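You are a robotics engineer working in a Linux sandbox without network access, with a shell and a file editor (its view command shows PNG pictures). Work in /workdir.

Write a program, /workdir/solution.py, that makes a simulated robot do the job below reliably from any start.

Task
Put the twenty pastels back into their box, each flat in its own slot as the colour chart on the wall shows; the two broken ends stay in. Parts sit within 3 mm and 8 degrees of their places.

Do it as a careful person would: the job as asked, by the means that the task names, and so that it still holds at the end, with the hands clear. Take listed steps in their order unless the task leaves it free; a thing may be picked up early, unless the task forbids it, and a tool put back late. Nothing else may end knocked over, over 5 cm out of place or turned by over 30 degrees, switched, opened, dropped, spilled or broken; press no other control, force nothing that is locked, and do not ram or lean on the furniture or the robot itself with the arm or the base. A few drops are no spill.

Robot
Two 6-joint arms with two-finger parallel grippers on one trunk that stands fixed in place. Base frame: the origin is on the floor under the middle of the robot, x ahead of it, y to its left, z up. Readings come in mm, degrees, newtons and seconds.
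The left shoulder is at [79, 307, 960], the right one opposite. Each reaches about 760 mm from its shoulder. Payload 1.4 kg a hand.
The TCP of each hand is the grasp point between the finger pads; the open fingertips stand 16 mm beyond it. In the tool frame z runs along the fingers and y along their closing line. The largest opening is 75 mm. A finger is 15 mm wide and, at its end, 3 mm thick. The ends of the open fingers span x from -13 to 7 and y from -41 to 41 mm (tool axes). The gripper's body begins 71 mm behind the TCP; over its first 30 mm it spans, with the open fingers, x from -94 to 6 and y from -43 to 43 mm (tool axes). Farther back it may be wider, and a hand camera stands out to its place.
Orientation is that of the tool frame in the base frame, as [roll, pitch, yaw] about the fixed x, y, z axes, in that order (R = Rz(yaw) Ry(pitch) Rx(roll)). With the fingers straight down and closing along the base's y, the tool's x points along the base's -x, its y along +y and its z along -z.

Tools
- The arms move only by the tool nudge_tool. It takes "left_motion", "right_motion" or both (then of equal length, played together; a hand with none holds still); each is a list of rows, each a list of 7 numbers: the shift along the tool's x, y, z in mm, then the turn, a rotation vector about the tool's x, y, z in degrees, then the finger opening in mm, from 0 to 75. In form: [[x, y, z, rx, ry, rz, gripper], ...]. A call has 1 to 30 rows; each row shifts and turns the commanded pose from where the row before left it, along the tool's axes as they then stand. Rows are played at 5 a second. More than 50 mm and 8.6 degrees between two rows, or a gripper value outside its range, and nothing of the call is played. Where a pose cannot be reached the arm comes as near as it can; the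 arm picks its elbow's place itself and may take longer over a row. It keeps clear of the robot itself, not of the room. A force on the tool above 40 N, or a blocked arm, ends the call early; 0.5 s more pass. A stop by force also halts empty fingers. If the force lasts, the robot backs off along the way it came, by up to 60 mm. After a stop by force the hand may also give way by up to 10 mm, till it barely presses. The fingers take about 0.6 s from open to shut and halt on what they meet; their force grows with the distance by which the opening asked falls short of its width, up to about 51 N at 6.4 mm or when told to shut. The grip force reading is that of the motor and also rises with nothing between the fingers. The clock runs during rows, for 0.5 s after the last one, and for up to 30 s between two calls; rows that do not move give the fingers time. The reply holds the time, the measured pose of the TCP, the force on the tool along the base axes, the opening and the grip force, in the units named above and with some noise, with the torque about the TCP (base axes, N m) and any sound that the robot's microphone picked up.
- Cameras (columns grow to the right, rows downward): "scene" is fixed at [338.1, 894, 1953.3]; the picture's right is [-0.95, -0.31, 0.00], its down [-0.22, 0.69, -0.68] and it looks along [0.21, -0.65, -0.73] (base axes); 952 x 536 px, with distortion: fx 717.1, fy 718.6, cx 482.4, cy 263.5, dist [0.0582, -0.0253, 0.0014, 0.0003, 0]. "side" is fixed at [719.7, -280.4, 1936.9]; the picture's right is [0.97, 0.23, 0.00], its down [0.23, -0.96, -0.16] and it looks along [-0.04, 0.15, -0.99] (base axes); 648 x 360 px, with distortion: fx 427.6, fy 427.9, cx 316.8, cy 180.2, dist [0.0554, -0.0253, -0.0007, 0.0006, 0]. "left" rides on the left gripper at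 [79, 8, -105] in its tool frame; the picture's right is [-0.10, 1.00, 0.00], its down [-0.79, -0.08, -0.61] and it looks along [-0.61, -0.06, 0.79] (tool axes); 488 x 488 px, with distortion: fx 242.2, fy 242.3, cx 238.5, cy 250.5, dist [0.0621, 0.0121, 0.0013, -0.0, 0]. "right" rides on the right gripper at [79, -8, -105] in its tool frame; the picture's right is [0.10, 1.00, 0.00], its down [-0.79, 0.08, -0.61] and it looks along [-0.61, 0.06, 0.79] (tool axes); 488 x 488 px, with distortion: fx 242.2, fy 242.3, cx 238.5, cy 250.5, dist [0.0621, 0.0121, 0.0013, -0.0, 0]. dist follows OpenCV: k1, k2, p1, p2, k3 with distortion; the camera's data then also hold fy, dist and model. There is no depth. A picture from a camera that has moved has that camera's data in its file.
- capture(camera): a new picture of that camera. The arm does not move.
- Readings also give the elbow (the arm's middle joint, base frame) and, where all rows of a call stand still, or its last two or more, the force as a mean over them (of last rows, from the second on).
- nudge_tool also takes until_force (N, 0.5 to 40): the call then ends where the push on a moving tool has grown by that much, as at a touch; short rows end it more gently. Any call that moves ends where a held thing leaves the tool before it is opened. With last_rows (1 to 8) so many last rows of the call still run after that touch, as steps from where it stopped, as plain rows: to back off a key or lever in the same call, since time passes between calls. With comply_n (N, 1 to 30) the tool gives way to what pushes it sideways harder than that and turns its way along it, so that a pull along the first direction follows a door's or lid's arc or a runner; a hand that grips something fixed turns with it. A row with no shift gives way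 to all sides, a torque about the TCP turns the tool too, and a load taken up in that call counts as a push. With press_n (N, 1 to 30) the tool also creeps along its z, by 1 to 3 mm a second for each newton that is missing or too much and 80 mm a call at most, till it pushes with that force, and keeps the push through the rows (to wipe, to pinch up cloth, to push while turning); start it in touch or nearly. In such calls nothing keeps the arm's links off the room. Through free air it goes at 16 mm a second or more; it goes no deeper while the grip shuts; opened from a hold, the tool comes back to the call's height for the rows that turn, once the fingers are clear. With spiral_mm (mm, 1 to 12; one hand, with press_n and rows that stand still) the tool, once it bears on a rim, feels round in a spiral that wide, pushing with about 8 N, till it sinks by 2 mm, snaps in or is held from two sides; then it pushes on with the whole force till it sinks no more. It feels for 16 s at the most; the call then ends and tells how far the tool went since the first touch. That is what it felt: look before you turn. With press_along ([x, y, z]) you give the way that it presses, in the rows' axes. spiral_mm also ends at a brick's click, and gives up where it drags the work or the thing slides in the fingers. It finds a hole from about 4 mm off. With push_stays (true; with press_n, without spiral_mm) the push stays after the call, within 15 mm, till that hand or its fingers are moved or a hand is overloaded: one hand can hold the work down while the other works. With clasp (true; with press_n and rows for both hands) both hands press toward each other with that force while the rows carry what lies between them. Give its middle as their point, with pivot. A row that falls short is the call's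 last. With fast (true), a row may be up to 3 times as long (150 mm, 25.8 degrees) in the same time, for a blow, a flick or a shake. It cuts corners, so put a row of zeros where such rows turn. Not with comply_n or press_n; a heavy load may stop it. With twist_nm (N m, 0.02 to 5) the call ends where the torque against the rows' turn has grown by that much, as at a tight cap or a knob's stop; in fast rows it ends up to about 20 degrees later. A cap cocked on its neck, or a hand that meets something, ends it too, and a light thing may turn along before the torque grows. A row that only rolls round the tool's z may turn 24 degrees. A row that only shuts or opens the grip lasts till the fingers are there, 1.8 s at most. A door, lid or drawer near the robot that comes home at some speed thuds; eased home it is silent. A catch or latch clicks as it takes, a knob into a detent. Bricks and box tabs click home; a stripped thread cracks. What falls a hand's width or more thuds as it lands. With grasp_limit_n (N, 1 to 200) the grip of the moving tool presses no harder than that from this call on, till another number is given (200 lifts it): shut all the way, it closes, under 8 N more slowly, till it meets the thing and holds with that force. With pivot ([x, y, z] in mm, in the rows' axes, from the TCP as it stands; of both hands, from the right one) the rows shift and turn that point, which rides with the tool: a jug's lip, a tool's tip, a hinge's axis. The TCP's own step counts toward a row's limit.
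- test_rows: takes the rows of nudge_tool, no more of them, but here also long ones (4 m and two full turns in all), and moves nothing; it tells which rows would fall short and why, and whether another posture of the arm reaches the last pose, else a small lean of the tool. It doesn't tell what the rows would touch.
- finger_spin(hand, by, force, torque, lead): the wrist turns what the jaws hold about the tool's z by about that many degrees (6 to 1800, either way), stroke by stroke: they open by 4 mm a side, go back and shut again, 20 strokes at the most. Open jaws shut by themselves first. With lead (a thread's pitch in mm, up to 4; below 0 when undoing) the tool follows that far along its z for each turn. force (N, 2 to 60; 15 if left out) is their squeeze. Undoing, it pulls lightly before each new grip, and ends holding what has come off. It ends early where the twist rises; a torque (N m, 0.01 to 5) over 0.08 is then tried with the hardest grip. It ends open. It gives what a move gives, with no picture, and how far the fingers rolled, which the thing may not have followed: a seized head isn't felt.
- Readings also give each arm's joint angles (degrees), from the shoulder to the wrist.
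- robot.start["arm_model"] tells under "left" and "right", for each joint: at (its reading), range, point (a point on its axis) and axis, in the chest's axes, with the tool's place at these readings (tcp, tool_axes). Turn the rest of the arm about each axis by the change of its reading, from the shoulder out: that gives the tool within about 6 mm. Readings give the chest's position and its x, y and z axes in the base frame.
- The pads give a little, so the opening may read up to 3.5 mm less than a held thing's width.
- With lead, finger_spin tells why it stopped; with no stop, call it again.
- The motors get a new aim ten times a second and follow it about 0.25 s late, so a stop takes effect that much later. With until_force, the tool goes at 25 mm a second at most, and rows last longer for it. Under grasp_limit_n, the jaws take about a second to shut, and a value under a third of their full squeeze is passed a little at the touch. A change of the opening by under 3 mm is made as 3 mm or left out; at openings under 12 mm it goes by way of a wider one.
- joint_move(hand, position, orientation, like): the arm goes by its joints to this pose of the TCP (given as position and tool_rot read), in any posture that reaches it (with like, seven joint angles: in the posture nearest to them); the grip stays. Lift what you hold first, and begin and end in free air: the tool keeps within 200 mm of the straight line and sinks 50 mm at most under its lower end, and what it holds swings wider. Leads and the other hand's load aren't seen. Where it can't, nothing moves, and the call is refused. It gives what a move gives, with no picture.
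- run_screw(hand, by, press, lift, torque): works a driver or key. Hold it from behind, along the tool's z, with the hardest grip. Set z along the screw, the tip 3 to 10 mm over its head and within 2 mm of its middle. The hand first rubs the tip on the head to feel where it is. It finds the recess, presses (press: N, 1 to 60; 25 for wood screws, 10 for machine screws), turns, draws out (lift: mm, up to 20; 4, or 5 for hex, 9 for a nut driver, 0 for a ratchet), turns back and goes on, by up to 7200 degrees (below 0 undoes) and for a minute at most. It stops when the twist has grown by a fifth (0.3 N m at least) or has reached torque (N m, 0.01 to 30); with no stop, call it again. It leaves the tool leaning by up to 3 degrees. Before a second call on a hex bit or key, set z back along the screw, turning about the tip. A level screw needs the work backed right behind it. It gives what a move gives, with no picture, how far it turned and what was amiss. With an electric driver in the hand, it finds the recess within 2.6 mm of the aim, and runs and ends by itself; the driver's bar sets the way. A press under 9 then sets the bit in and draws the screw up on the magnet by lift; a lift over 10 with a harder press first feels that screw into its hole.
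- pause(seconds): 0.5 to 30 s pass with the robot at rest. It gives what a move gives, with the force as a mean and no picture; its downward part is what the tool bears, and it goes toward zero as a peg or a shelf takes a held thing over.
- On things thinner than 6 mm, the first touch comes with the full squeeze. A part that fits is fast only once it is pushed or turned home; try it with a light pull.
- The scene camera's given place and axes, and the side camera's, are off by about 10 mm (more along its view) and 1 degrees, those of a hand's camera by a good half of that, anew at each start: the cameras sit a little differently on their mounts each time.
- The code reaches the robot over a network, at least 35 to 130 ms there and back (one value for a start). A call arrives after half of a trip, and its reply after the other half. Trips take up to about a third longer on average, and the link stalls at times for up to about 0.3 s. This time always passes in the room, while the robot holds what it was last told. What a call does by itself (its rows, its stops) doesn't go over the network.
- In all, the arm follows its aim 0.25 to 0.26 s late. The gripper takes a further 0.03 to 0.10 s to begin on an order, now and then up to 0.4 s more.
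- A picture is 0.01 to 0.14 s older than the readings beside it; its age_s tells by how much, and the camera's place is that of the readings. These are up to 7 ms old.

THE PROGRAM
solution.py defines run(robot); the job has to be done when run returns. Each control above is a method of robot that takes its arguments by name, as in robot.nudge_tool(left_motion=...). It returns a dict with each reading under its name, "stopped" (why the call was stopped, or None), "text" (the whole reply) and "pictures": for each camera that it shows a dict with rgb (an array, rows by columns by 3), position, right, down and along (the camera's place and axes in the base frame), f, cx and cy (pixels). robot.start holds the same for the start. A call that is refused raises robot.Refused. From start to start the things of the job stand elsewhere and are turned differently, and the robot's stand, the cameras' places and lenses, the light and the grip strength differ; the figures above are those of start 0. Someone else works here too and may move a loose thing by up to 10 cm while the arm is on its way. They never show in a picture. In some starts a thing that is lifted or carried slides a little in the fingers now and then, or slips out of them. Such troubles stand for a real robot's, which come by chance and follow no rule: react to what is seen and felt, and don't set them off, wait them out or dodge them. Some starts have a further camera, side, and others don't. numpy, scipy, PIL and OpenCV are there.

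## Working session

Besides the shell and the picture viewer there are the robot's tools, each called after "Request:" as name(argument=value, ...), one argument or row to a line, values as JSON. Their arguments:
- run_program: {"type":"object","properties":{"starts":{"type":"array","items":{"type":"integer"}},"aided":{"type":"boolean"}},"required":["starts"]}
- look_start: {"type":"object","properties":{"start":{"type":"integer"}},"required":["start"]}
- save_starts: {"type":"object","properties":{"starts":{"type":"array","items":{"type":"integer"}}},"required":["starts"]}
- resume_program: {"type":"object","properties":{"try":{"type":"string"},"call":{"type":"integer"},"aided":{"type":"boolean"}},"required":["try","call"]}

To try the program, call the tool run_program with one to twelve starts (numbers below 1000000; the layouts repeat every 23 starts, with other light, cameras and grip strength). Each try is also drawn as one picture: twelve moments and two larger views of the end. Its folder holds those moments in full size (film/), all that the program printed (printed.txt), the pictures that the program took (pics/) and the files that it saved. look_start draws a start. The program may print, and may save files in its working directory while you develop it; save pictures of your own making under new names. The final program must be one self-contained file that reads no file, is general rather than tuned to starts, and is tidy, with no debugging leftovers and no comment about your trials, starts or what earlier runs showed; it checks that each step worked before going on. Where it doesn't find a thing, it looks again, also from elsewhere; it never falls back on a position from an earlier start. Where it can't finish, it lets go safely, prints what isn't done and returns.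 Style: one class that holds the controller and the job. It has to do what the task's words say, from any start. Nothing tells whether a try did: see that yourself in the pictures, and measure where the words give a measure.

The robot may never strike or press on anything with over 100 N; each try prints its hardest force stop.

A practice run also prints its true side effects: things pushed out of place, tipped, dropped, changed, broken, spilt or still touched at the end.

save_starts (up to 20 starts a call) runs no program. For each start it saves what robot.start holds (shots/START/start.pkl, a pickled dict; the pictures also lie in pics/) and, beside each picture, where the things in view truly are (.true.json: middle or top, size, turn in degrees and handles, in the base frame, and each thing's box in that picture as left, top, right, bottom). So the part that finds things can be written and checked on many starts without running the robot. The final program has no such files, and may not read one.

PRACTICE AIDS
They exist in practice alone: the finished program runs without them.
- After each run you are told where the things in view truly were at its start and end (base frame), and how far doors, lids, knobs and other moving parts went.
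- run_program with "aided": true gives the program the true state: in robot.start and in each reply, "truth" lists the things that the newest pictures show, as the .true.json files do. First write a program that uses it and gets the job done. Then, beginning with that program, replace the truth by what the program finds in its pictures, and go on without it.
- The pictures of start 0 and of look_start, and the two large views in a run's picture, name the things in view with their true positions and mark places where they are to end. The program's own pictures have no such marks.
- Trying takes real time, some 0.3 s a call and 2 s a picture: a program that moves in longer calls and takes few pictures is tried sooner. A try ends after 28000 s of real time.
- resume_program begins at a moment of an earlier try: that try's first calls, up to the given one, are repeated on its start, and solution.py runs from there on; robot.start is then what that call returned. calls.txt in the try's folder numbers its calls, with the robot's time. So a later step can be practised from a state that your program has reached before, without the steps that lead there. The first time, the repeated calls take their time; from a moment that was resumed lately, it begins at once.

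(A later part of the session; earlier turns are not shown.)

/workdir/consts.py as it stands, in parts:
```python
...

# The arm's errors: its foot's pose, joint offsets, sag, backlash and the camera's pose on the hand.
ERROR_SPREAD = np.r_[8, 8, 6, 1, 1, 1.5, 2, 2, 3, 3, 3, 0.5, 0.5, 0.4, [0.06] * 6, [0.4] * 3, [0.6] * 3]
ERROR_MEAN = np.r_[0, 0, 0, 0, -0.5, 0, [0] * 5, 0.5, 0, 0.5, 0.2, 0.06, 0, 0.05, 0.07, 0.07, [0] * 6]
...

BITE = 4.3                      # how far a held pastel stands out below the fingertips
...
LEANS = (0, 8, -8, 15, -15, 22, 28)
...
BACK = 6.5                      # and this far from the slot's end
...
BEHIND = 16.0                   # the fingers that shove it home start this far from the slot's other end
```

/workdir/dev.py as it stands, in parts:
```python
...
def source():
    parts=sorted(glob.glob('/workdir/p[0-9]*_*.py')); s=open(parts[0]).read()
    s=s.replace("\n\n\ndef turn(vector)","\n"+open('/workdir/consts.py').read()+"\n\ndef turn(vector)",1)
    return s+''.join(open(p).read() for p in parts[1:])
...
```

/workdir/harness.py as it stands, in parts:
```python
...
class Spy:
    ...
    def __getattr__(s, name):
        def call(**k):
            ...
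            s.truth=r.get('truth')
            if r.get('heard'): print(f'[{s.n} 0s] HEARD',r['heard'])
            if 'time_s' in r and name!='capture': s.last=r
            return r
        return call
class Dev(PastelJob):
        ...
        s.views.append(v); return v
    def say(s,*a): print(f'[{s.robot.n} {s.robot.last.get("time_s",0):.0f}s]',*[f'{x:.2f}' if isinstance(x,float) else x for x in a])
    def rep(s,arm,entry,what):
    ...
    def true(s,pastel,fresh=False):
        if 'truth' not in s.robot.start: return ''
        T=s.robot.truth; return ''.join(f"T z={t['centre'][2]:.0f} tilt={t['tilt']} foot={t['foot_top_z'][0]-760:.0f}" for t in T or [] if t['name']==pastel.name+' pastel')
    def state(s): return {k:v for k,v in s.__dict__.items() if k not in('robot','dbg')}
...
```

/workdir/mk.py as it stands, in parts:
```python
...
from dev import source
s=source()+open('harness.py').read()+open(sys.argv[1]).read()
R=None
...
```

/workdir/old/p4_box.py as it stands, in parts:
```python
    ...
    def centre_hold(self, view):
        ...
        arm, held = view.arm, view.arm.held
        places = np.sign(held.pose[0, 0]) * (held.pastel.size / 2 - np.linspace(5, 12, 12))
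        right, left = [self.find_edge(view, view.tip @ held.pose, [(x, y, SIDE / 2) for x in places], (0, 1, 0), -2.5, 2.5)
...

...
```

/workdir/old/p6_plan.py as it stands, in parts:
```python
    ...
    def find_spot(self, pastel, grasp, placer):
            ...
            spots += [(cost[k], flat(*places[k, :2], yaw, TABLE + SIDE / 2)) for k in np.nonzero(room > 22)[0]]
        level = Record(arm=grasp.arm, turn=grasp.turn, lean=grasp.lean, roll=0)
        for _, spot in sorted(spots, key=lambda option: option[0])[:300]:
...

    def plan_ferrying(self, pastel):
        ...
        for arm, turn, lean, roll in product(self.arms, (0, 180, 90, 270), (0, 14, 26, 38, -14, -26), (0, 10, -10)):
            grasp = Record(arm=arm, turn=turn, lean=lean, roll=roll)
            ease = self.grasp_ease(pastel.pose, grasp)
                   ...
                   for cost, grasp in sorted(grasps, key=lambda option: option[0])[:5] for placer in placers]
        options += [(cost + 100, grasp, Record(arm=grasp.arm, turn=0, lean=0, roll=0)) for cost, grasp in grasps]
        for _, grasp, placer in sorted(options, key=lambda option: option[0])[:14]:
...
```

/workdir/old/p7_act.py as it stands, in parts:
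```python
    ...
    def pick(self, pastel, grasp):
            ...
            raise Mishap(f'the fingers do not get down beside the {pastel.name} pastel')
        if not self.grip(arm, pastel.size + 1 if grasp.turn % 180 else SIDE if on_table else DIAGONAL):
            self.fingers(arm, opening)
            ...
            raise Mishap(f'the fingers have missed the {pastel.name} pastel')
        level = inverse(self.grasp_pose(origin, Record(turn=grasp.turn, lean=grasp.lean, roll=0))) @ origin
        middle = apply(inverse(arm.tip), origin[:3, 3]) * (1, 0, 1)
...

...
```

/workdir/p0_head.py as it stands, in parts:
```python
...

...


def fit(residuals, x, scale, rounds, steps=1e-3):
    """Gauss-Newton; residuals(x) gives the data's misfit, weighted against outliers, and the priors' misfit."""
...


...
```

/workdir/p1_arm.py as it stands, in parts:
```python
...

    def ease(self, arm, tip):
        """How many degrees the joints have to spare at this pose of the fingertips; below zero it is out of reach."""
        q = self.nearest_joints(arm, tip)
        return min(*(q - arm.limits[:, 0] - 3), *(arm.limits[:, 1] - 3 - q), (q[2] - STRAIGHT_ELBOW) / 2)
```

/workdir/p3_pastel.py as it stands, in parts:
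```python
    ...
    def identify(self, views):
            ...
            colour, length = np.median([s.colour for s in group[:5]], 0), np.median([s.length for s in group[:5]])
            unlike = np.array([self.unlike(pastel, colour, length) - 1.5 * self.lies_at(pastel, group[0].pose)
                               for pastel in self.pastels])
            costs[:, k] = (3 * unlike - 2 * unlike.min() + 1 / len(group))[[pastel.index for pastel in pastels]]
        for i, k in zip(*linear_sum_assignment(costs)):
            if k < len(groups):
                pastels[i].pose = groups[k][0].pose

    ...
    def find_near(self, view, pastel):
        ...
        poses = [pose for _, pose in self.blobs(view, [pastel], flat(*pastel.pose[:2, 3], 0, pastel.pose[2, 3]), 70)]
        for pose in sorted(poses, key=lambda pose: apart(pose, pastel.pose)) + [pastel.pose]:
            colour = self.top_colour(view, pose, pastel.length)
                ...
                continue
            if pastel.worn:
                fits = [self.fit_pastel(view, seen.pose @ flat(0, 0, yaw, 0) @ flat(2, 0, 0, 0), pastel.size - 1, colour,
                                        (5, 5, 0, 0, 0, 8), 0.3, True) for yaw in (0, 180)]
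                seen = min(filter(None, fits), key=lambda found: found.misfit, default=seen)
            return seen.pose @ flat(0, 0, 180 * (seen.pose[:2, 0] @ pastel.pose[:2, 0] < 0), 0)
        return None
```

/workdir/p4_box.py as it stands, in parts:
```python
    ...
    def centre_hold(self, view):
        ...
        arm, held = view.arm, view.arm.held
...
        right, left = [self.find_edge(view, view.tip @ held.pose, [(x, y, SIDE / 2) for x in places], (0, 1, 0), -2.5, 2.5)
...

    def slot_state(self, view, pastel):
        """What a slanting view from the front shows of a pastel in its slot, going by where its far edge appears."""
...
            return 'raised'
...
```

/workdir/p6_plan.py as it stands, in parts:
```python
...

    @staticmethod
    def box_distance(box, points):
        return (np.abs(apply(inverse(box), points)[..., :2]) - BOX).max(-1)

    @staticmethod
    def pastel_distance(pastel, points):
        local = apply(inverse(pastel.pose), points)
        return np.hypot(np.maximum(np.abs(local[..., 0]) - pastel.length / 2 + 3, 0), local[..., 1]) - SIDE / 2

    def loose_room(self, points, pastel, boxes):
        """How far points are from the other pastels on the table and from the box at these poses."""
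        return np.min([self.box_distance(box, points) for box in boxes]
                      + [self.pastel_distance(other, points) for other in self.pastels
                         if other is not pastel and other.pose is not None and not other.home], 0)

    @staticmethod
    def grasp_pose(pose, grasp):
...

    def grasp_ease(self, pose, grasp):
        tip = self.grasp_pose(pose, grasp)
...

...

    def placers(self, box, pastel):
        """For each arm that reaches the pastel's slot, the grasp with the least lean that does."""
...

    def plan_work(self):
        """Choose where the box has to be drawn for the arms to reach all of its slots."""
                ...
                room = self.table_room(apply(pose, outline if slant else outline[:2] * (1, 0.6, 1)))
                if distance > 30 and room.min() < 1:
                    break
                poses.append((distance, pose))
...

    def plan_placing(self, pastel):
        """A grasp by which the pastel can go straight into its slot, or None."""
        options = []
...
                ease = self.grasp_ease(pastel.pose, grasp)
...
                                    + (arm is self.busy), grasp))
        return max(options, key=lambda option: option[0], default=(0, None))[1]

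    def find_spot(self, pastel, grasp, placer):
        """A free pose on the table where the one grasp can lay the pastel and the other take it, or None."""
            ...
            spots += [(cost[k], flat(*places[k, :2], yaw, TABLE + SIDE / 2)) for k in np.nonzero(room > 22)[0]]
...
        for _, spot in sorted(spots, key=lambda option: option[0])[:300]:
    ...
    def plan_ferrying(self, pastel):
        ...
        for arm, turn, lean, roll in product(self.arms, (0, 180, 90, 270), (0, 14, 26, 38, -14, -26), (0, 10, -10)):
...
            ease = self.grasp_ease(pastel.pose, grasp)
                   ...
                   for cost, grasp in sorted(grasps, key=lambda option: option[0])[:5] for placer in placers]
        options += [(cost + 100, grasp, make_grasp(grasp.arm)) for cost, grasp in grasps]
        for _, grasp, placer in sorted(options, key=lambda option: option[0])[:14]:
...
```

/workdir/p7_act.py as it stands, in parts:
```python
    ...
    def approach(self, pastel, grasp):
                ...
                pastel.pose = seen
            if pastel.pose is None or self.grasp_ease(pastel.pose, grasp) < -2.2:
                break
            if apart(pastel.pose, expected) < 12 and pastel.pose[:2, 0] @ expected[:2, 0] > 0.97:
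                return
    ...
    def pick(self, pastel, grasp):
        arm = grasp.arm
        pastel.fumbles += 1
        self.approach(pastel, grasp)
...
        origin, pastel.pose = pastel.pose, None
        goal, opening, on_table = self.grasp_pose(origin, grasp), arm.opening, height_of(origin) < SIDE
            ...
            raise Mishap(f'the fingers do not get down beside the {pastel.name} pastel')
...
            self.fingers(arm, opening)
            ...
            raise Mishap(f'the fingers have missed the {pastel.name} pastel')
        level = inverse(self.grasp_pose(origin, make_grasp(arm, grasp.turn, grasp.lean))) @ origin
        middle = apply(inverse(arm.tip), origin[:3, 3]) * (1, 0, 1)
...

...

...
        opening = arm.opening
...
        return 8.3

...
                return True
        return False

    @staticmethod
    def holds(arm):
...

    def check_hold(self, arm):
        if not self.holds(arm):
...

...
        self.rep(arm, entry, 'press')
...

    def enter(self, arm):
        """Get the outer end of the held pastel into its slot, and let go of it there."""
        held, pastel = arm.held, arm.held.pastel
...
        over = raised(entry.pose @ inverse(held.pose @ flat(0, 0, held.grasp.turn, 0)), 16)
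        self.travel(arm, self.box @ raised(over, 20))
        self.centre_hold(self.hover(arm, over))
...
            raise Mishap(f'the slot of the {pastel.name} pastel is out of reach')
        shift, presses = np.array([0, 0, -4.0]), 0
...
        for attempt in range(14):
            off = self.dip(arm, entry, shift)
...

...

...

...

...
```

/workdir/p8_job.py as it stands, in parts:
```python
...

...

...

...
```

```bash
cd /workdir && cp -r p*_*.py consts.py old/ && python3 - <<'E'
import re
def sub(f,a,b,n=1):
    s=open(f).read(); assert s.count(a)>=1,(f,a); s=s.replace(a,b) if n==0 else s.replace(a,b,n); open(f,'w').write(s)
def between(f,a,b,new):
    s=open(f).read(); i=s.index(a); k=s.index(b,i) if b else len(s); open(f,'w').write(s[:i]+new+s[k:])

between('consts.py',"BITE = 4.3",None,'''BITE = 4.3                      # how far a held pastel stands out below the fingertips
HOLD = 13.0                     # the fingers take it this far from the end that goes into the slot first
LEANS = (0, 8, -8, 15, -15, 22, 28)
TILT = 10.0                     # it enters the slot with its outer end tilted down by this angle,
BACK = 6.5                      # and this far from the slot's end
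SHORT = 40.0                    # a shorter one would jam on the slant, so it is led to the slot's end before it is let go
BEHIND = 16.0                   # the fingers that shove it home start this far from the slot's other end
''')
sub('p0_head.py','''def fit(residuals''','''def make_grasp(arm, turn=0, lean=0, roll=0, shift=0.0):
    """How an arm takes a pastel: the hand's angles against it, and how far beyond its middle the fingers are."""
    return Record(arm=arm, turn=turn, lean=lean, roll=roll, shift=shift)


def fit(residuals''')

between('p6_plan.py',"    @staticmethod\n    def grasp_pose","    def grasp_ease",'''    @staticmethod
    def grasp_pose(pose, grasp):
        height = TABLE + (BITE if height_of(pose) < SIDE else FOAM) + 6 * abs(np.sin(np.radians(grasp.lean)))
        place = pose @ flat(0, 0, grasp.turn, 0) @ flat(grasp.shift, 0, 0, 0)
        return tool_pose((*place[:2, 3], height), yaw_of(place), grasp.lean, grasp.roll)

''')
between('p6_plan.py',"    @staticmethod\n    def make_entry","    @staticmethod\n    def slot_pose",'''    @staticmethod
    def make_entry(pastel, grasp):
        """The pose in the box in which the end that the fingers are near, tilted down, is about to enter its slot."""
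        outward = np.sign(pastel.slot[1])
        back = (pastel.slot_length - pastel.size) / 2 if pastel.worn else BACK / 2 if pastel.size < SHORT else BACK
        point = np.r_[pastel.slot + (0, outward * (pastel.slot_length / 2 - back)), FOAM]
        return Record(point=point, outward=outward, pose=twist([*point, -outward * TILT, 0, 0])
                      @ flat(0, -outward * pastel.size / 2, 90 * outward * np.sign(grasp.shift), SIDE / 2))

    def entry_ease(self, box, pastel, grasp):
        centre = flat(0, 0, 0, TABLE + SIDE / 2)
        tip = (box @ self.make_entry(pastel, grasp).pose @ inverse(centre)
               @ self.grasp_pose(centre, make_grasp(grasp.arm, 0, grasp.lean, 0, grasp.shift)))
        return min(self.ease(grasp.arm, raised(tip, rise)) for rise in (16, -10))

    @staticmethod
    def end_grasps(pastel, arm, leans, turns):
        shift = pastel.size / 2 - HOLD - 3 * pastel.worn
        return [make_grasp(arm, turn, lean, 0, side * shift) for lean, turn, side in product(leans, turns, (1, -1))]

''')
between('p6_plan.py',"    def placers","    def plan_work",'''    def placers(self, box, pastel):
        """For each arm that reaches the pastel's slot, the grasp with the least lean that does."""
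        return list(filter(None, (next((grasp for grasp in self.end_grasps(pastel, arm, LEANS, [0])
                                        if self.entry_ease(box, pastel, grasp) > 0), None) for arm in self.arms)))

''')
between('p6_plan.py',"    def plan_placing","    def find_spot",'''    def plan_placing(self, pastel):
        """A grasp by which the pastel can go straight into its slot, or None."""
        options = []
        for arm in self.arms if height_of(pastel.pose) < SIDE else ():
            for grasp in self.end_grasps(pastel, arm, LEANS, (0, 180)):
                ease = self.grasp_ease(pastel.pose, grasp)
                room = self.grasp_opening(pastel, grasp)[1] if ease > 2 * pastel.fumbles else 0
                entry = self.entry_ease(self.box, pastel, grasp) if room > 1 else 0
                if entry > 0:
                    options.append((min(ease, 6) + min(entry, 8) + min(room, 5) - 0.4 * abs(grasp.lean)
                                    + (arm is self.busy), grasp))
        return max(options, key=lambda option: option[0], default=(0, None))[1]

''')
sub('p6_plan.py',"level = Record(arm=grasp.arm, turn=grasp.turn, lean=grasp.lean, roll=0)","level = make_grasp(grasp.arm, grasp.turn, grasp.lean)")
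sub('p6_plan.py',"grasp = Record(arm=arm, turn=turn, lean=lean, roll=roll)","grasp = make_grasp(arm, turn, lean, roll)")
sub('p6_plan.py',"Record(arm=grasp.arm, turn=0, lean=0, roll=0)","make_grasp(grasp.arm)")

f='p7_act.py'
sub(f,"        pastel.fumbles += 1\n        self.approach(pastel, grasp)\n","        pastel.fumbles += 1\n        self.approach(pastel, grasp)\n        order = self.prime(arm)\n")
sub(f,"if not self.grip(arm, pastel.size + 1 if grasp.turn % 180 else SIDE if on_table else DIAGONAL):",
      "widths = pastel.size + np.arange(1, -3, -1) if grasp.turn % 180 else [SIDE] if on_table else [DIAGONAL, SIDE]\n        if not self.grip(arm, [order + round(width - SIDE) for width in widths]):")
sub(f,"Record(turn=grasp.turn, lean=grasp.lean, roll=0)","make_grasp(arm, grasp.turn, grasp.lean)")
between(f,"    def grip(self","    def check_hold",'''    def prime(self, arm):
        """The order that makes the fingers press lightly on a pastel.

        They move in whole millimetres from where they stand, and a hard grip crushes it. Each long stroke shifts that
        grid, so they are opened wide and back till it suits."""
        opening = arm.opening
        for attempt in range(16):
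            if 0.45 < arm.width % 1 < 0.96:
                self.say('primed', attempt, arm.width)
                return max(7.9, 7.35 + arm.width % 1)
            self.play(arm, [arm.aim] * 2, [(62, 75, 55, 70)[attempt % 4] if opening < 45 else 25, opening])
        return 8.3

    def grip(self, arm, orders):
        """Shut the fingers to these openings in turn, till they hold something."""
        for order in orders:
            if order + 3.5 > arm.width:
                self.fingers(arm, order + 5)
            self.fingers(arm, order)
            self.say('grip', order, arm.width, arm.grip)
            if self.holds(arm):
                return True
        return False

    @staticmethod
    def holds(arm):
        return arm.grip > 4

''')
between(f,"    def enter(self","    def on_slot",'''    def press(self, arm, entry, off):
        """Press the low end down into the slot; gives how high over the foam the pastel's axis then is at the fingers."""
        held = arm.held
        aside = self.box[:3, 1] * entry.outward * (BACK / 2 - entry.outward * off[1] + 4) * (held.pastel.size < SHORT)
        slide = [frame(position=part * aside) @ raised(arm.tip, part * max(-3.5 - off[2], 0)) for part in (0.25, 0.5, 0.75, 1)]
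        down = [raised(slide[-1], part * min(-7 - max(off[2], -3.5), -2)) for part in (0.3, 0.6, 1)]
        self.push(arm, slide * bool(aside.any()) + down, 3)
        self.rep(arm, entry, 'press')
        hold = held.pose @ flat(0, 0, held.grasp.turn, 0)
        return apply(inverse(self.box) @ arm.tip @ hold, (held.grasp.shift, 0, 0))[2] - FOAM

    def enter(self, arm):
        """Get the outer end of the held pastel into its slot, and let go of it there."""
        held, pastel = arm.held, arm.held.pastel
        entry = self.make_entry(pastel, held.grasp)
        self.say('INSERT', pastel.name, arm.hand, held.grasp.lean, int(held.grasp.shift))
        over = raised(entry.pose @ inverse(held.pose @ flat(0, 0, held.grasp.turn, 0)), 16)
        self.travel(arm, self.box @ raised(over, 20))
        self.centre_hold(self.hover(arm, over))
        if self.entry_ease(self.box, pastel, held.grasp) < -3:
            raise Mishap(f'the slot of the {pastel.name} pastel is out of reach')
        shift, presses = np.array([0, 0, -4.0]), 0
        along = 1.2 if pastel.worn else 2 if pastel.size < SHORT else 3
        for attempt in range(14):
            off = self.dip(arm, entry, shift)
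            if abs(off[0]) < 0.5 + 0.02 * attempt and abs(off[1]) < along and off[2] < -1.5 + 0.1 * attempt:
                height = self.press(arm, entry, off)
                self.say('pressed', height)
                if height < 3.1 - 0.6 * presses:
                    self.fingers(arm, 16)
                    arm.held, pastel.entered, pastel.misses = None, True, []
                    return self.rise(arm, FOAM + 30)
                presses += 1
            shift[:2] -= (0.5 if attempt < 3 else 0.3) * off[:2].clip(-2, 2)
            self.rise(arm, over[2, 3])
            if presses == 2:
                break
        raise Mishap(f'the {pastel.name} pastel does not go into its slot')

''')

f='p4_box.py'
sub(f,"places = np.sign(held.pose[0, 0]) * (held.pastel.size / 2 - np.linspace(5, 12, 12))",
      "end = held.pastel.size / 2\n        places = np.sign(held.pose[0, 0]) * np.linspace(9 - held.grasp.shift, min(end - 1.5, 19 - held.grasp.shift), 12)")
between(f,"    def slot_state",None,'''    def slot_state(self, view, pastel):
        """What a slanting view from the front shows of a pastel in its slot, going by where its far edge appears."""
        span = pastel.size * (0.7 if pastel.worn else 1)
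        edges = np.array([self.find_edge(view, self.box, [(*pastel.slot + (0, part * span), FOAM) for part in parts],
                                         (1, 0, 0), 2.5, 11) for parts in np.linspace(-0.3, 0.3, 27).reshape(3, 9)])
        colour, foam = [self.top_colour(view, raised(self.on_slot(pastel), -SIDE / 2) @ flat(0, -behind, 0, 0), span)
                        for behind in (0, 9.5)]
        self.dbg = edges, colour, foam
        if colour is None or foam is None:
            return 'hidden'
        if (np.abs(edges - 5.2) < 1.6).sum() < 2:
            return 'raised'
        return 'flat' if self.unlike(pastel, colour) < 6 and colour[2] > foam[2] - 0.2 else 'empty'
''')
E
cat > t104.py <<'E'
from dev import *
import collections
S=pickle.load(open('states.pkl','rb')); j,_,_=load('026_start124')
C=collections.defaultdict(collections.Counter)
for s in S:
    p=j.pastels[s.k]; j.box=s.box
    cls='?'+s.old if s.z is None else 'seat' if s.z<=12 else 'ramp' if s.z<18 and s.tilt<25 else f'o{s.z}/{s.tilt:.0f}'
    st=j.slot_state(s.view,p); C[cls][st]+=1; s.view.tones=None
    if cls=='seat' and st!='flat' or cls=='ramp' and st!='raised': print(s.run,s.n,p.name,cls,st,*j.dbg)
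for k in C: print(k,dict(C[k]))
E
python3 t104.py
```

```text
124 958 black seat raised [  6.90   2.80   5.30] [ -0.60  -0.67  -0.86] [ -0.59  -0.70  -0.96]
125 329 black seat raised [  4.50   2.50   3.10] [ -0.55  -0.69  -0.99] [ -0.63  -0.65  -1.10]
ramp {'raised': 66}
seat {'flat': 126, 'raised': 2}
?raised {'raised': 26}
?flat {'flat': 8, 'empty': 2}
o20/25 {'raised': 1}
o17/36 {'raised': 1}
o17/54 {'raised': 1}
o17/46 {'raised': 1}
?askew {'raised': 8}
o20/0 {'raised': 2, 'flat': 1}
o20/24 {'raised': 1}
o17/37 {'raised': 1}
```

```bash
cd /workdir && grep -n -B4 "out of reach" runs/026_start125/printed.txt | cut -c1-170; cat > t105.py <<'E'
from dev import *
j,V,L=load('026_start125')
for t in trace(j,L):
    if t.n in(978,979,983,984): print(t.n,t.aims[0],t.aims[-1],t.aims.max(0),t.aims.min(0),[ (k,v) for k,v in t.r.items() if 'reach' in k])
S=pickle.load(open('states.pkl','rb'))
for s in S:
    if s.z is None and s.old=='flat':
        j.box=s.box; st=j.slot_state(s.view,j.pastels[s.k])
        if st!='flat': print(s.run,s.n,s.name,*j.dbg)
E
python3 t105.py; grep -h -A2 "STATE peach flat" runs/026_start12[4-8]/printed.txt | cut -c1-120 | head -12
```

```text
460-[965 1481s]    shove from 4.78 15.80 6.05 right 15 T z=776 tilt=10 foot=6
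461-[969 1488s] PAT red 15.60 0 T z=771 tilt=0 foot=6
462-[973 1493s] box [0.00 0.17] -1.18 0.01 0.92 drift [6.95 -20.38] -3.05
463-[973 1493s] STATE red flat 5.50 5.50 [0.56 -0.54 -0.01] 2.03 T z=771 tilt=0 foot=6
464:[979 1505s] MISHAP the right arm was stopped: right hand out of reach, approached as far as the arm can
465:[984 1517s] MISHAP the right arm was stopped: right hand out of reach, approached as far as the arm can
978 [ 59.17  23.65 118.43  34.40  87.48 -99.27] [ 60.19  28.65 119.62  28.41  87.39 -97.91] [ 60.19  28.65 119.62  35.13  89.82 -97.91] [ 58.78  22.86 117.58  28.41  87.39 -99.97] [('right hand out of reach, approached as far as the arm can', "row 5 (row 5: the arm would meet the robot's body; short by 6.0 mm and 0.0 degrees)")]
983 [ 51.00  27.44  93.21  55.47  87.57   1.47] [ 59.52  23.88 118.08  34.51  87.48 -99.28] [ 59.52  27.44 118.08  55.47  88.20   1.47] [ 51.00  19.51  93.21  34.51  87.48 -99.84] [('right hand out of reach, approached as far as the arm can', "row 27 (row 27: the arm would meet the robot's body; short by 6.0 mm and 0.0 degrees)")]
126 1084 light orange [  5.60   5.60   5.40] [ -0.12   0.20  -0.08] [ -0.30  -0.41   0.53]
127 503 white [  4.80   4.70   4.90] [ -0.52  -0.62   0.61] [ -0.50  -0.61   0.83]
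[603 942s] STATE peach flat 5.90 5.90 [-0.37 -0.49 0.69] 1.91 
[609 954s] settle [-0.31 -0.20 -2.13] [0.35 1.23 0.77 0.74 0.66 0.63]
[611 958s] settle [-0.99 0.26 0.19] [0.34 1.23 0.76 0.77 0.66 0.60]
--
[815 1279s] STATE peach flat 5.80 5.90 [-0.31 -0.42 0.63] 0.44 
[819 1285s] settle [0.58 0.71 0.60] [0.29 1.08 1.04 1.03 0.61 0.49]
[821 1287s] grip 6.70 9.20 19.20
--
[398 610s] STATE peach flat 5.50 5.80 [-0.31 -0.44 0.63] 0.54 
[402 617s] settle [-1.60 3.27 -2.43] [0.33 1.22 0.54 0.85 0.64 0.60]
[404 620s] settle [-6.26 0.92 -2.42] [0.35 1.16 0.53 0.97 0.69 0.62]
--
```

```bash
cd /workdir && cat > t105.py <<'E'
from dev import *
j,V,L=load('026_start125')
a=j.arms[1]
for q in ([59.5,23.9,118.1,34.5,87.5,-99.3],[60.19,28.65,119.62,28.41,87.39,-97.91]):
    T=j.tip_pose(a,np.array(q)); print(T[:3,3],yaw_of(T@frame(DOWN)),'cam',(T@a.eye)[:3,3])
ims=[bright(V[max(k for k in V if k<979)].rgb)]
print([(n,name) for n,name,k,r in L if 973<=n<=985])
del V
S=pickle.load(open('states.pkl','rb'))
ims+=[bright(s.view.rgb) for s in S if s.run=='126' and s.n==1084]
show(ims)
E
python3 t105.py; sed -n '/^\[10[3-8][0-9] /p' runs/026_start126/printed.txt | grep -v "box \|read\|dip" | cut -c1-140
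```

```text
[275.94 -39.24 783.90] 158.14347500594087 cam [363.34 -62.51 912.20]
[272.81 -36.85 753.29] 157.43739332802548 cam [360.25 -60.92 881.42]
[(973, 'capture'), (974, 'nudge_tool'), (975, 'nudge_tool'), (976, 'joint_move'), (977, 'capture'), (978, 'nudge_tool'), (979, 'joint_move'), (980, 'nudge_tool'), (981, 'joint_move'), (982, 'capture'), (983, 'nudge_tool'), (984, 'joint_move'), (985, 'nudge_tool')]
[1030 1603s]    press off [0.05 1.17 -10.44] mid 14.65 rot [0.04 0.15 0.43] w 9.00 18.90 b -0.15 T z=777 tilt=9 foot=8
[1039 1617s] STATE yellow raised 11.50 6.60 [-0.40 0.32 0.23] 0.38 T z=776 tilt=11 foot=6
[1040 1620s]    shove from 4.22 16.32 7.13 right 15 T z=776 tilt=11 foot=6
[1044 1626s] PAT yellow 15.73 0 T z=771 tilt=0 foot=6
[1048 1631s] STATE yellow flat 5.60 5.40 [-0.41 0.22 0.12] 1.70 T z=771 tilt=0 foot=6
[1054 1644s] settle [0.20 -1.06 1.36] [0.31 1.34 0.61 0.73 0.69 0.37]
[1056 1647s] settle [0.40 -0.66 2.71] [0.30 1.39 0.64 0.79 0.71 0.35]
[1058 1651s] settle [0.90 -0.66 1.08] [0.31 1.35 0.76 0.87 0.69 0.35]
[1060 1653s] grip 6.70 9.00 16.40
[1061 1654s] INSERT light orange left 28 5.28
[1068 1668s]    press off [1.34 2.30 -10.31] mid 14.90 rot [0.26 -0.09 0.02] w 9.00 17.40 b -0.10 
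[1075 1678s] STATE light orange askew 3.20 7.10 [-0.05 0.59 0.13] 0.66 
[1076 1681s]    shove from 2.78 15.30 4.94 left 20 
[1080 1687s] PAT light orange 15.29 0 
[1084 1692s] STATE light orange flat 5.40 5.50 [-0.12 0.20 -0.08] 5.29 
[1087 1698s] MISHAP the umber pastel is not where it was
```

View /workdir/v/a.png

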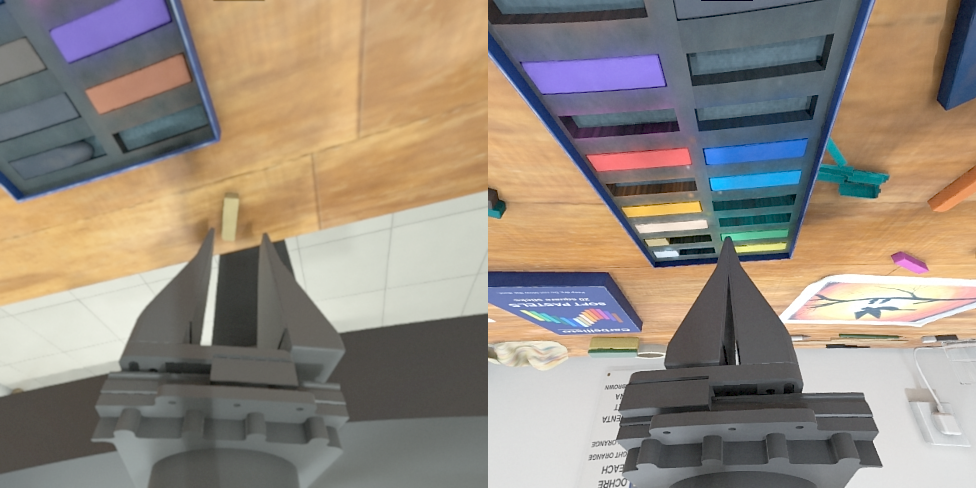

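```bash
cd /workdir && sed -i 's/raised(self.on_slot(pastel), -SIDE \/ 2) @ flat(0, -behind/raised(self.on_slot(pastel), -SIDE) @ flat(0, -behind/' p4_box.py && python3 t104.py | head -5; cat > t106.py <<'E'
from dev import *
P=[];bad=[]
B=np.array([(-94,43,-71),(-94,-43,-71),(-94,43,-101),(-94,-43,-101),(79,0,-105),(0,0,0)],float)
for d in sorted(glob.glob('runs/015*')+glob.glob('runs/02[06]*')):
    if not os.path.exists(d+'/dev.pkl'): continue
    L=pickle.load(open(d+'/dev.pkl','rb'))['log']
    for n,name,k,r in L:
        for h in HANDS:
            if h+'_motion' in k or k.get('hand')==h:
                T=PastelJob.read_pose(Record(hand=h),r); p=apply(T,B); m=[v for a,v in r.items() if 'reach' in a]
                if m and 'body' in str(m): print(d[5:],n,p[p[:,0].argmin()],p[:,0].argmin(),m[0][-50:])
                P.append(p)
    del L
P=np.array(P)
for nm,idx in(('body',[0,1,2,3]),('cam',[4])):
    Q=P[:,idx].reshape(-1,3)
    for lo,hi in((0,40),(40,80),(80,130),(130,200),(200,400)):
        R=Q[(abs(Q[:,1])>=lo)&(abs(Q[:,1])<hi)]; print(nm,lo,hi,R[R[:,0].argmin()],np.sort(R[:,0])[[5,20]])
print(P[:,5,0].min())
E
python3 t106.py
```

```text
124 958 black seat raised [  6.90   2.80   5.30] [ -0.56  -0.72  -0.81] [ -0.61  -0.64  -0.83]
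125 329 black seat raised [  4.50   2.50   3.10] [ -0.50  -0.67  -0.91] [ -0.58  -0.62  -1.00]
ramp {'raised': 66}
seat {'flat': 126, 'raised': 2}
?raised {'raised': 26}
020_start120 143 [205.24   9.54 833.17] 4 the robot's body; short by 8.0 mm and 0.0 degrees)
026_start125 978 [165.58 -30.78 903.63] 2 the robot's body; short by 6.0 mm and 0.0 degrees)
026_start125 983 [168.86 -30.66 919.39] 2 the robot's body; short by 6.0 mm and 0.0 degrees)
body 0 40 [165.58 -30.78 903.63] [168.05 181.19]
body 40 80 [182.23 -41.61 926.67] [199.58 211.86]
body 80 130 [248.11 129.52 916.04] [250.53 252.34]
body 130 200 [229.03 131.18 890.10] [229.28 249.17]
body 200 400 [272.00 282.43 909.62] [290.76 293.67]
cam 0 40 [202.18  13.17 834.60] [204.80 236.14]
cam 40 80 [214.39 -77.00 907.92] [216.02 245.22]
cam 80 130 [204.08 -94.63 836.01] [210.17 218.53]
cam 130 200 [246.02 -139.07 901.74] [247.37 258.89]
cam 200 400 [222.93 284.02 898.53] [230.52 272.33]
270.0
```

```bash
cd /workdir && cat > ed.py <<'E'
def sub(f,a,b,n=1):
    s=open(f).read(); assert s.count(a)>=1,(f,a); s=s.replace(a,b) if n==0 else s.replace(a,b,n); open(f,'w').write(s)
def between(f,a,b,new):
    s=open(f).read(); i=s.index(a); k=s.index(b,i) if b else len(s); open(f,'w').write(s[:i]+new+s[k:])
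E
python3 - <<'E'
from ed import *
sub('consts.py',"\n# The arm's errors","BULGES = [(110, 0, -121), (-94, 43, -100), (-94, -43, -100)]   # the camera and the corners of the body\nTRUNK = np.array([180, 90])     # how far ahead and aside they have to stay of the robot's middle\n\n# The arm's errors")
sub('p1_arm.py',"    def ease(self","""    @staticmethod
    def trunk_room(tip):
        return (np.abs(apply(tip, BULGES)[:, :2]) - TRUNK).max(1).min()

    def ease(self""")
sub('p1_arm.py',"(q[2] - STRAIGHT_ELBOW) / 2)","(q[2] - STRAIGHT_ELBOW) / 2,\n                   self.trunk_room(tip) / 2)")
sub('p6_plan.py',"                if distance > 30 and room.min() < 1:\n","                hand = pose @ tool_pose((self.pastels[9].slot[0] - 8, 0, FOAM), 0, 30)\n                if distance > 30 and min(room.min(), self.trunk_room(hand)) < 1:\n")

f='p7_act.py'
between(f,"        arm, lean = self.find_shover(pastel)\n        over, level","    def search",'''        arm, lean, over = self.face(pastel)
        level = False
        for attempt in range(4):
            state = self.slot_state(self.hover(arm, over), pastel)
            self.say('STATE', pastel.name, state, self.dbg[0], self.true(pastel))
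            if state == 'flat' and level:
                pastel.home = True
                return
            if attempt == 3 or state != 'raised' and attempt > 1 - level:
                break
            if state == 'raised' and not level and (attempt or not pastel.worn):
                self.shove(arm, pastel, lean, 2 + attempt)
            level = self.pat(arm, pastel, lean, 3 * attempt)
            self.push(arm, [self.box @ raised(over, 18)])
        pastel.entered, pastel.last = False, self.on_slot(pastel)[:3, 3]
        pastel.pose = None if state == 'empty' and level else self.on_slot(pastel)
        raise Mishap(f'the {pastel.name} pastel does not lie flat in its slot')

''')
sub(f,"    def seat(self",'''    def face(self, pastel):
        """Bring a hand with shut fingers over this pastel's slot; gives the arm, its lean and its pose for looking."""
        arm, lean = self.find_shover(pastel)
        over = raised(self.slot_pose(pastel, -BEHIND, lean), 25)
        self.use(arm)
        self.travel(arm, self.box @ raised(over, 20), 0)
        return arm, lean, over

    def seat(self''')
sub(f,"            if pastel.pose is None or self.grasp_ease(pastel.pose, grasp) < -2.2:\n                break\n",
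"""            if pastel.pose is None:
                pastel.misses.append(expected)
                break
            if self.grasp_ease(pastel.pose, grasp) < -2.2:
                raise Mishap(f'the {pastel.name} pastel lies out of reach for this grasp')
""")

f='p3_pastel.py'
sub(f,"""            unlike = np.array([self.unlike(pastel, colour, length) - 1.5 * self.lies_at(pastel, group[0].pose)
                               for pastel in self.pastels])
            costs[:, k] = (3 * unlike - 2 * unlike.min() + 1 / len(group))[[pastel.index for pastel in pastels]]
""","""            unlike = np.array([self.unlike(pastel, colour, length) - 1.5 * self.lies_at(pastel, group[0].pose)
                               for pastel in self.pastels])
            costs[:, k] = [3 * unlike[pastel.index] - 2 * unlike.min() + 1 / len(group)
                           + sum(apart(miss, group[0].pose) < 12 for miss in pastel.misses) for pastel in pastels]
""")
sub(f,"            if k < len(groups):\n","            if k < len(groups) and (pastels[i].pose is None or apart(pastels[i].pose, groups[k][0].pose) > 15):\n")
between(f,"        for pose in sorted(poses, key=lambda pose: apart(pose, pastel.pose))","            if pastel.worn:",'''        poses.sort(key=lambda pose: apart(pose, pastel.pose))
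        for pose in poses + [pastel.pose @ flat(0, aside, 0, 0) for aside in (0, 7, -7)]:
            colour = self.top_colour(view, pose, pastel.length)
            seen = colour is not None and self.fit_pastel(view, pose, pastel.length, colour, (5, 5, 0, 0, 0, 8), 3)
            if not seen or seen.misfit > 0.15 + 0.05 * min(pastel.fumbles, 4):
                continue
            others = [other for other in self.pastels if other is not pastel]
            rival = min(self.unlike(other, colour, seen.length) for other in others)
            if (self.unlike(pastel, colour, seen.length) > np.clip(rival - 1, 4, 7)
                    or any(self.lies_at(other, seen.pose) for other in others)):
                continue
''')
between(f,"            if pastel.worn:\n","            return seen.pose @",'''            if pastel.worn:
                fits = [self.fit_pastel(view, seen.pose @ flat(0, 0, yaw, 0) @ flat(2, 0, 0, 0), pastel.size - 1, colour,
                                        (5, 5, 0, 0, 0, 8), 0.3, True) for yaw in (0, 180)]
                seen = min(filter(None, fits), key=lambda found: found.misfit, default=seen)
''')

f='p8_job.py'
sub(f,"""            self.identify([self.watch((self.box[:3, 3] + self.work[:3, 3]) / 2)])
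            self.find_box()
""","""            self.identify([self.watch((self.box[:3, 3] + self.work[:3, 3]) / 2)])
            self.find_box()
            if not pulls and apart(self.box, self.home) > 20:
                self.home = self.box
                self.plan_work()
""")
sub(f,"        for _ in range(4):\n            while blocking","        pulls = 0\n        for _ in range(5):\n            while blocking")
sub(f,"                self.mark()\n                self.attempt(self.pull_box)","                self.mark()\n                pulls += 1\n                self.attempt(self.pull_box)")
between(f,"    def fill_box","    def return_box",'''    def review(self):
        """Look at the filled slots once more; a pastel that doesn't show flat in its own is taken up again."""
        unseen = [pastel for pastel in self.pastels if pastel.home]
        while unseen:
            first = min(unseen, key=lambda pastel: abs(pastel.slot[0] - max(other.slot[0] for other in unseen) + 19))
            arm, _, over = self.face(first)
            view = self.hover(arm, over)
            states = {pastel.index: self.slot_state(view, pastel) for pastel in unseen if abs(pastel.slot[0] - first.slot[0]) < 45}
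            self.say('REVIEW', first.name, {self.pastels[k].name: s for k, s in states.items()})
            first.home = states[first.index] == 'flat'
            unseen = [pastel for pastel in unseen if pastel is not first and states.get(pastel.index) != 'flat']
            self.rise(arm, CARRY)

    def fill_box(self):
        for pastel in self.pastels:
            pastel.tries = 0
        for last in (False, True):
            while loose := [pastel for pastel in self.pastels if not pastel.home and pastel.tries < 10]:
                self.mark()
                self.attempt(self.advance, loose)
            if not last:
                self.mark()
                self.attempt(self.review)

''')
sub('harness.py',"            if r.get('heard'): print(f'[{s.n} 0s] HEARD',r['heard'])","            if r.get('heard'):\n                print(f'[{s.n} 0s] HEARD',r['heard'])\n                if 'crash' in str(r['heard']): s.broke=True")
sub('harness.py',"    def say(s,*a)","""    def search(s,pastel):
        if s.robot.__dict__.get('broke') and pastel.tries>2: pastel.tries=99; raise Mishap('given up '+pastel.name)
        PastelJob.search(s,pastel)
    def say(s,*a)""")
sub('harness.py',"tilt={t['tilt']} foot={t['foot_top_z'][0]-760:.0f}\"","tilt={t['tilt']} foot={t['foot_top_z'][0]-760:.0f}\"")
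E
cat > t107.py <<'E'
from dev import *
for d in sorted(glob.glob('runs/015*')+glob.glob('runs/02[06]*')):
    if not os.path.exists(d+'/dev.pkl'): continue
    M=pickle.load(open(d+'/dev.pkl','rb'))['marks']
    j=PastelJob.__new__(PastelJob); j.__dict__.update(pickle.loads(M[min(M)])); old=j.work; j.box=j.home
    t=time.time(); j.plan_work(); t=time.time()-t
    try: s=j.stroke(j.box,j.work@flat(-8,0,0,0),j.pastels[9].slot[0]+5,FOAM-5,30)[0].hand[0]
    except Mishap as m: s=str(m)
    try: s+=j.stroke(j.work@flat(-12,0,0,0),j.home,-BOX[0]-5,8,14)[0].hand[0]
    except Mishap as m: s+=str(m)
    print(d[-3:],j.home[:2,3],'%.0f'%yaw_of(j.home),old[:2,3],j.work[:2,3],s,[[(g.arm.hand[0],g.lean) for g in j.placers(j.work,j.pastels[k])] for k in(0,10)],'none',[p.name for p in j.pastels if not j.placers(j.work,p)],'%.1fs'%t)
E
python3 t107.py
```

```text
112 [724.53   0.74] 3 [460.95 -14.07] [459.61   9.65] rr [[('l', -8)], [('r', 0)]] none [] 1.1s
113 [676.54 -150.13] 3 [476.85 -161.13] [444.89 -162.90] rr [[('r', 0)], [('r', 0)]] none [] 0.8s
114 [681.06  41.02] 2 [417.24  31.38] [434.04   9.66] lthe box is out of reach [[('l', 0)], [('r', 0)]] none [] 1.1s
115 [730.21 -55.11] 3 [498.49 -66.54] [464.19 -20.65] rr [[('l', -8)], [('r', 0)]] none [] 1.4s
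116 [728.34 -52.18] 3 [496.71 -65.24] [462.09 -19.59] rr [[('l', 15)], [('r', -8)]] none [] 1.4s
117 [676.49  -0.73] 4 [468.93 -14.19] [435.60   5.29] ll [[('l', 0)], [('r', 0)]] none [] 1.2s
119 [679.39 -47.60] 4 [417.47 -88.28] [417.47 -88.28] rr [[('l', 15), ('r', 0)], [('r', 0)]] none [] 1.1s
120 [674.85  50.54] 4 [403.50  31.76] [435.43  33.97] ll [[('l', 0)], [('r', 0)]] none [] 1.2s
122 [678.48 -107.02] 2 [438.67 -116.51] [438.67 -116.51] rr [[('r', 0)], [('r', 0)]] none [] 1.0s
123 [681.01   1.27] 3 [416.10  10.37] [432.15   9.82] rthe box is out of reach [[('l', 0)], [('r', 0)]] none [] 1.2s
124 [729.64 -55.76] 3 [460.12 -116.92] [463.77 -20.18] rr [[('l', -8)], [('r', 0)]] none [] 1.4s
125 [629.49  47.92] 3 [429.80  36.83] [437.78  37.28] ll [[('l', 0)], [('r', 0)]] none [] 1.2s
126 [681.95 -49.33] 3 [418.36 -64.10] [431.84 -18.64] rthe box is out of reach [[('l', 0)], [('r', 0)]] none [] 1.2s
127 [726.84 -148.72] 4 [455.36 -165.52] [455.36 -165.52] rr [[('r', 0)], [('r', 0)]] none [] 1.2s
128 [680.01  -6.50] 3 [416.34 -19.68] [439.23   3.09] rl [[('l', 0)], [('r', 0)]] none [] 1.2s
```

```bash
cd /workdir && python3 - <<'E'
from ed import *
f='p7_act.py'
sub(f,"def stroke(self, start, goal, along, height, least_lean):","def stroke(self, start, goal, along, height, choice):")
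sub(f,"leans = [next((lean for lean in range(least_lean, 47, 2) if self.ease(arm, tip(box, lean)) > 0), None)\n                     for box in (start, goal)]",
      "leans = [next((lean for lean in choice if self.ease(arm, tip(box, lean)) > 0), None) for box in (start, goal)]")
sub(f,"FOAM - 5, 30)","FOAM - 5, range(30, 47, 2))")
sub(f,"-BOX[0] - 5, 8, 14)","-BOX[0] - 5, 8, [*range(14, 47, 2), *range(12, -9, -2)])")
E
cat > t70.py <<'E'
import re,sys,glob
for d in sorted(glob.glob('runs/%s*'%sys.argv[1])):
    if not glob.glob(d+'/printed.txt'): continue
    L=open(d+'/printed.txt').read().split('\n'); print('==',d)
    cur=''; g=''; rows=[]; n=0
    for l in L:
        m=re.match(r'\[(\d+) \d+s\] +(.*)',l)
        if not m:
            if l.strip('. '): rows.append((1,cur)); cur=''; rows.append((1,l[:170]))
            continue
        n,t=m.groups()
        T=re.search(r'T z=(-?\d+) tilt=(\S+)',t); T=f'{int(T[1])-760}/{float(T[2]):.0f}' if T else '?'
        if t.startswith('grip'): a=t.split(); g+=f' g{float(a[3]):.0f}' if float(a[1])<9 else f' G{float(a[1]):.1f}:{a[2]}/{float(a[3]):.0f}'
        elif t.startswith('INSERT'):
            rows.append((0,cur)); a=t.split(); cur=f'{n:>4} {" ".join(a[1:-3])[:9]:9} {a[-3][0]}{a[-2]:>3}{"+" if int(a[-1])>0 else "-"}{g} '; g=''
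        elif t.startswith('dip') :
            o=re.search(r'off \[(.*?)\]',t)[1].split(); last=f'({float(o[0]):.1f},{float(o[1]):.1f},{float(o[2]):.1f}) {T}'; cur+='.'
        elif t.startswith('press '): pt=T
        elif t.startswith('pressed'): cur+=last+f' P{float(t.split()[1]):.1f} {pt}'
        elif t.startswith('shove from'): cur+=' S'
        elif t.startswith('STATE'):
            a=re.search(r'(flat|raised|hidden|empty) ',t); cur+=f' |{a[1][0].upper()} {T}'
        elif t.startswith('PAT'):
            h=re.search(r'(\d+\.\d+) \d',t)[1]; cur+=f' pat{float(h):.1f}'
        elif t.startswith(('MISHAP','HEARD','box from','pushed','box off','ERR')): rows.append((1,cur)); cur=''; rows.append((1,f'{n:>4} {g} {t[:120]}')); g=''
        elif t.startswith('REVIEW'):
            bad=re.findall(r"'([a-z ]+)': '(raised|hidden|empty)'",t); rows.append((0,cur)); cur=''; rows.append((2,f'{n:>4} REVIEW {t[7:t.index("{")]} {bad}'))
        elif t.startswith('FERRY'): g=''
    rows.append((0,cur))
    for k,(f,r) in enumerate(rows):
        good=re.fullmatch(r'[^|G]*\|[RF][^|]* pat\S+ \|F (11/0|\?)',r) and r.count('P')==1 or f==2 and '[]' in r
        if r and (len(sys.argv)<3 or not good): print(r)
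    txt='\n'.join(L); F=[float(x) for x in re.findall(r'grip [78]\.\d+ \S+ (\S+)',txt)]
    print('calls',n,'inserts',txt.count('INSERT'),'ferries',txt.count('FERRY'),'dips',txt.count(' dip off'),'primes',sum(map(int,re.findall(r'primed (\d+)',txt))),'grips',len(F),'mild',sum(f>24 for f in F),'max',max(F,default=0))
E
cat > x12.py <<'E'

LIMIT=420
def experiment(j):
    for a in j.arms: j.jump(a,a.q)
    j.pull_box()
    todo=[j.pastels[k] for k in (10,11,9,0,19)]
    while loose:=[p for p in todo if not p.home and p.tries<5]:
        j.mark(); j.attempt(j.advance,loose)
    j.review(); j.return_box(); j.withdraw()
E
python3 mk.py x12.py runs/026_start124 198
```

```text
(no output)
```

Request:
resume_program(
  try="026_start124",
  call=198,
  aided=true,
)

```text
start 124: the program ran to its end; ended at 1019 s after 420 calls; force stops 0; side effects: none; picture: runs/035_start124/film.png
truly, at the start (base frame, mm): black pastel middle [467.0, 229.0, 765.0], turned -158.0 degrees; dark grey pastel middle [453.0, -170.0, 765.0], turned -102.0 degrees; umber pastel middle [552.0, 43.0, 765.0], turned -4.0 degrees; navy blue pastel middle [467.0, 39.0, 765.0], turned -18.0 degrees; royal blue pastel middle [458.0, -84.0, 765.0], turned 135.0 degrees; sky blue pastel middle [400.0, -21.0, 765.0], turned -162.0 degrees; dark green pastel middle [533.0, 180.0, 765.0], turned 15.0 degrees; teal pastel middle [527.0, -343.0, 765.0], turned 160.0 degrees; light green pastel middle [525.0, -92.0, 765.0], turned -16.0 degrees; yellow pastel middle [604.0, 196.0, 765.0], turned 44.0 degrees; dark brown pastel middle [604.0, -388.0, 765.0], turned 25.0 degrees; sienna pastel middle [520.0, -200.0, 765.0], turned -126.0 degrees; violet pastel middle [511.0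, 96.0, 765.0], turned -178.0 degrees; magenta pastel middle [398.0, 91.0, 765.0], turned 90.0 degrees; red pastel middle [560.0, -255.0, 765.0], turned -164.0 degrees; dark orange pastel middle [547.0, 237.0, 765.0], turned 118.0 degrees
truly, at the end (base frame, mm): black pastel middle [643.0, -35.0, 771.0], turned 93.0 degrees; dark grey pastel middle [466.0, -274.0, 765.0], turned -149.0 degrees; umber pastel middle [552.0, 43.0, 765.0], turned -4.0 degrees; navy blue pastel middle [467.0, 39.0, 765.0], turned -18.0 degrees; royal blue pastel middle [418.0, -483.0, 765.0], turned 1.0 degrees; sky blue pastel middle [400.0, -21.0, 765.0], turned -162.0 degrees; dark green pastel middle [533.0, 180.0, 765.0], turned 15.0 degrees; teal pastel middle [527.0, -343.0, 765.0], turned 160.0 degrees; light green pastel middle [452.0, -419.0, 765.0], turned 0.0 degrees; yellow pastel middle [817.0, -21.0, 771.0], turned 93.0 degrees; dark brown pastel middle [645.0, -96.0, 771.0], turned 94.0 degrees; sienna pastel middle [464.0, -228.0, 765.0], turned -150.0 degrees; violet pastel middle [511.0, 96.0, 765.0], turned -178.0 degrees; magenta pastel middle [398.0, 91.0, 765.0], turned 90.0 degrees; red pastel middle [560.0, -255.0, 765.0], turned -164.0 degrees; dark orange pastel middle [547.0, 237.0, 765.0], turned 118.0 degrees
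990s] box [0.14 -0.16] -0.28 0.03 0.96 drift [-1.21 5.82] 0.63
[604 990s] REVIEW ochre {'yellow': 'flat', 'white': 'flat', 'ochre': 'flat'}
[609 998s] box [-0.75 -0.31] -0.39 -0.08 0.98 drift [-1.96 5.49] 0.55
[609 998s] REVIEW dark brown {'black': 'flat', 'dark brown': 'flat'}
[613 1004s] box from home [-272.91 -43.80 0.00] 0.38
[617 1018s] pushed right [-1.04 4.40 2.46]
call limit
......................................................................................................................................................
......................................................................................................................................................
......................................................................................................................................................
......................................................................................................................................................
......................................................................................................................................................
......................................................................................................................................................
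......................................................................................................................................................
......................................................................................................................................................
......................................................................................................................................................
......................................................................................................................................................
......................................................................................................................................................
......................................................................................................................................................
......................................................................................................................................................
......................................................................................................................................................
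```

```bash
cd /workdir && python3 t70.py 035; grep "primed\|^\[.*grip" runs/035_start124/printed.txt | cut -d']' -f2 | tr '\n' ';'
```

```text
== runs/035_start124
 219 dark brow r 15- g11 .....(0.5,0.8,-5.0) 20/6 P-0.2 18/7 |R 16/11 S pat14.7 |F 11/0
 284 black     l  0- g7 g15 ...(-0.5,-0.7,-3.1) 21/10 P0.7 18/10 |F 11/0 pat14.8 |F 11/0
 355 ochre     r  0+ g29 g12 ....(0.5,-0.1,-3.5) ? P-2.4 ? |F ? pat14.9 |F ?
 408 white     r  0+ g15 .....(-0.3,0.1,-1.8) ? P0.7 ? |R ? S pat21.4 |R ? S pat20.8 |R ? S pat21.0 |R ?
 463  MISHAP the white pastel does not lie flat in its slot
 522 yellow    r-15- g9 g16 ..(0.3,0.4,-3.0) 22/10 P-2.4 16/10 |R 16/10 S pat14.9 |F 11/0
 562 white     r  0+ g10 .......(-0.3,0.3,-1.8) ? P1.1 ? |F ? pat14.9 |F ?
 604 REVIEW ochre  []
 609 REVIEW dark brown  []
 613  box from home [-272.91 -43.80 0.00] 0.38
 617  pushed right [-1.04 4.40 2.46]
call limit
calls 617 inserts 6 ferries 4 dips 26 primes 43 grips 10 mild 1 max 28.9
 primed 0 29.70; grip 8.05 9.40 10.60; primed 4 29.90; grip 8.25 9.40 7.30; primed 2 30.60; grip 7.95 9.40 14.80; grip 8.30 9.20 28.90; primed 2 29.50; grip 7.90 9.40 11.70; primed 14 30.60; grip 7.95 9.40 15.10; primed 3 20.90; grip 12.25 11.90 0.00; grip 8.25 9.40 8.40; primed 12 29.90; grip 8.25 9.50 9.40; primed 4 25.60; grip 7.95 9.40 15.70; primed 2 29.90; grip 8.25 9.50 10.10;
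```

```bash
cd /workdir && cat > t108.py <<'E'
from dev import *
import collections
C=collections.defaultdict(list)
for d in sum([sorted(glob.glob(f'runs/{r}*')) for r in sys.argv[1:]],[]):
    L=pickle.load(open(d+'/dev.pkl','rb'))['log']
    for n,name,k,r in L:
        for h in HANDS:
            rows=k.get(h+'_motion')
            if rows and len(rows)==2 and rows[0][6]>rows[1][6]+15 and rows[1][6]>12: C[round(rows[0][6]),round(rows[1][6])].append(round(r[h+'_gripper_width']%1,1))
for k in sorted(C): a=np.array(C[k]); print(k,len(a),'hit %.2f'%((a>.45)&(a<.96)).mean(),dict(sorted(collections.Counter(C[k]).items())))
E
python3 t108.py 035
```

```text
(55, 21) 1 hit 1.00 {0.9: 1}
(55, 26) 1 hit 0.00 {0.3: 1}
(55, 30) 11 hit 0.00 {0.1: 6, 0.2: 1, 0.4: 4}
(62, 21) 1 hit 0.00 {0.4: 1}
(62, 26) 1 hit 0.00 {0.1: 1}
(62, 30) 15 hit 0.00 {0.1: 10, 0.4: 5}
(70, 26) 1 hit 1.00 {0.6: 1}
(70, 30) 11 hit 0.18 {0.1: 5, 0.4: 4, 0.9: 2}
(75, 21) 1 hit 0.00 {0.1: 1}
(75, 26) 1 hit 0.00 {0.3: 1}
(75, 30) 15 hit 0.27 {0.1: 6, 0.2: 1, 0.4: 4, 0.5: 1, 0.6: 2, 0.9: 1}
```

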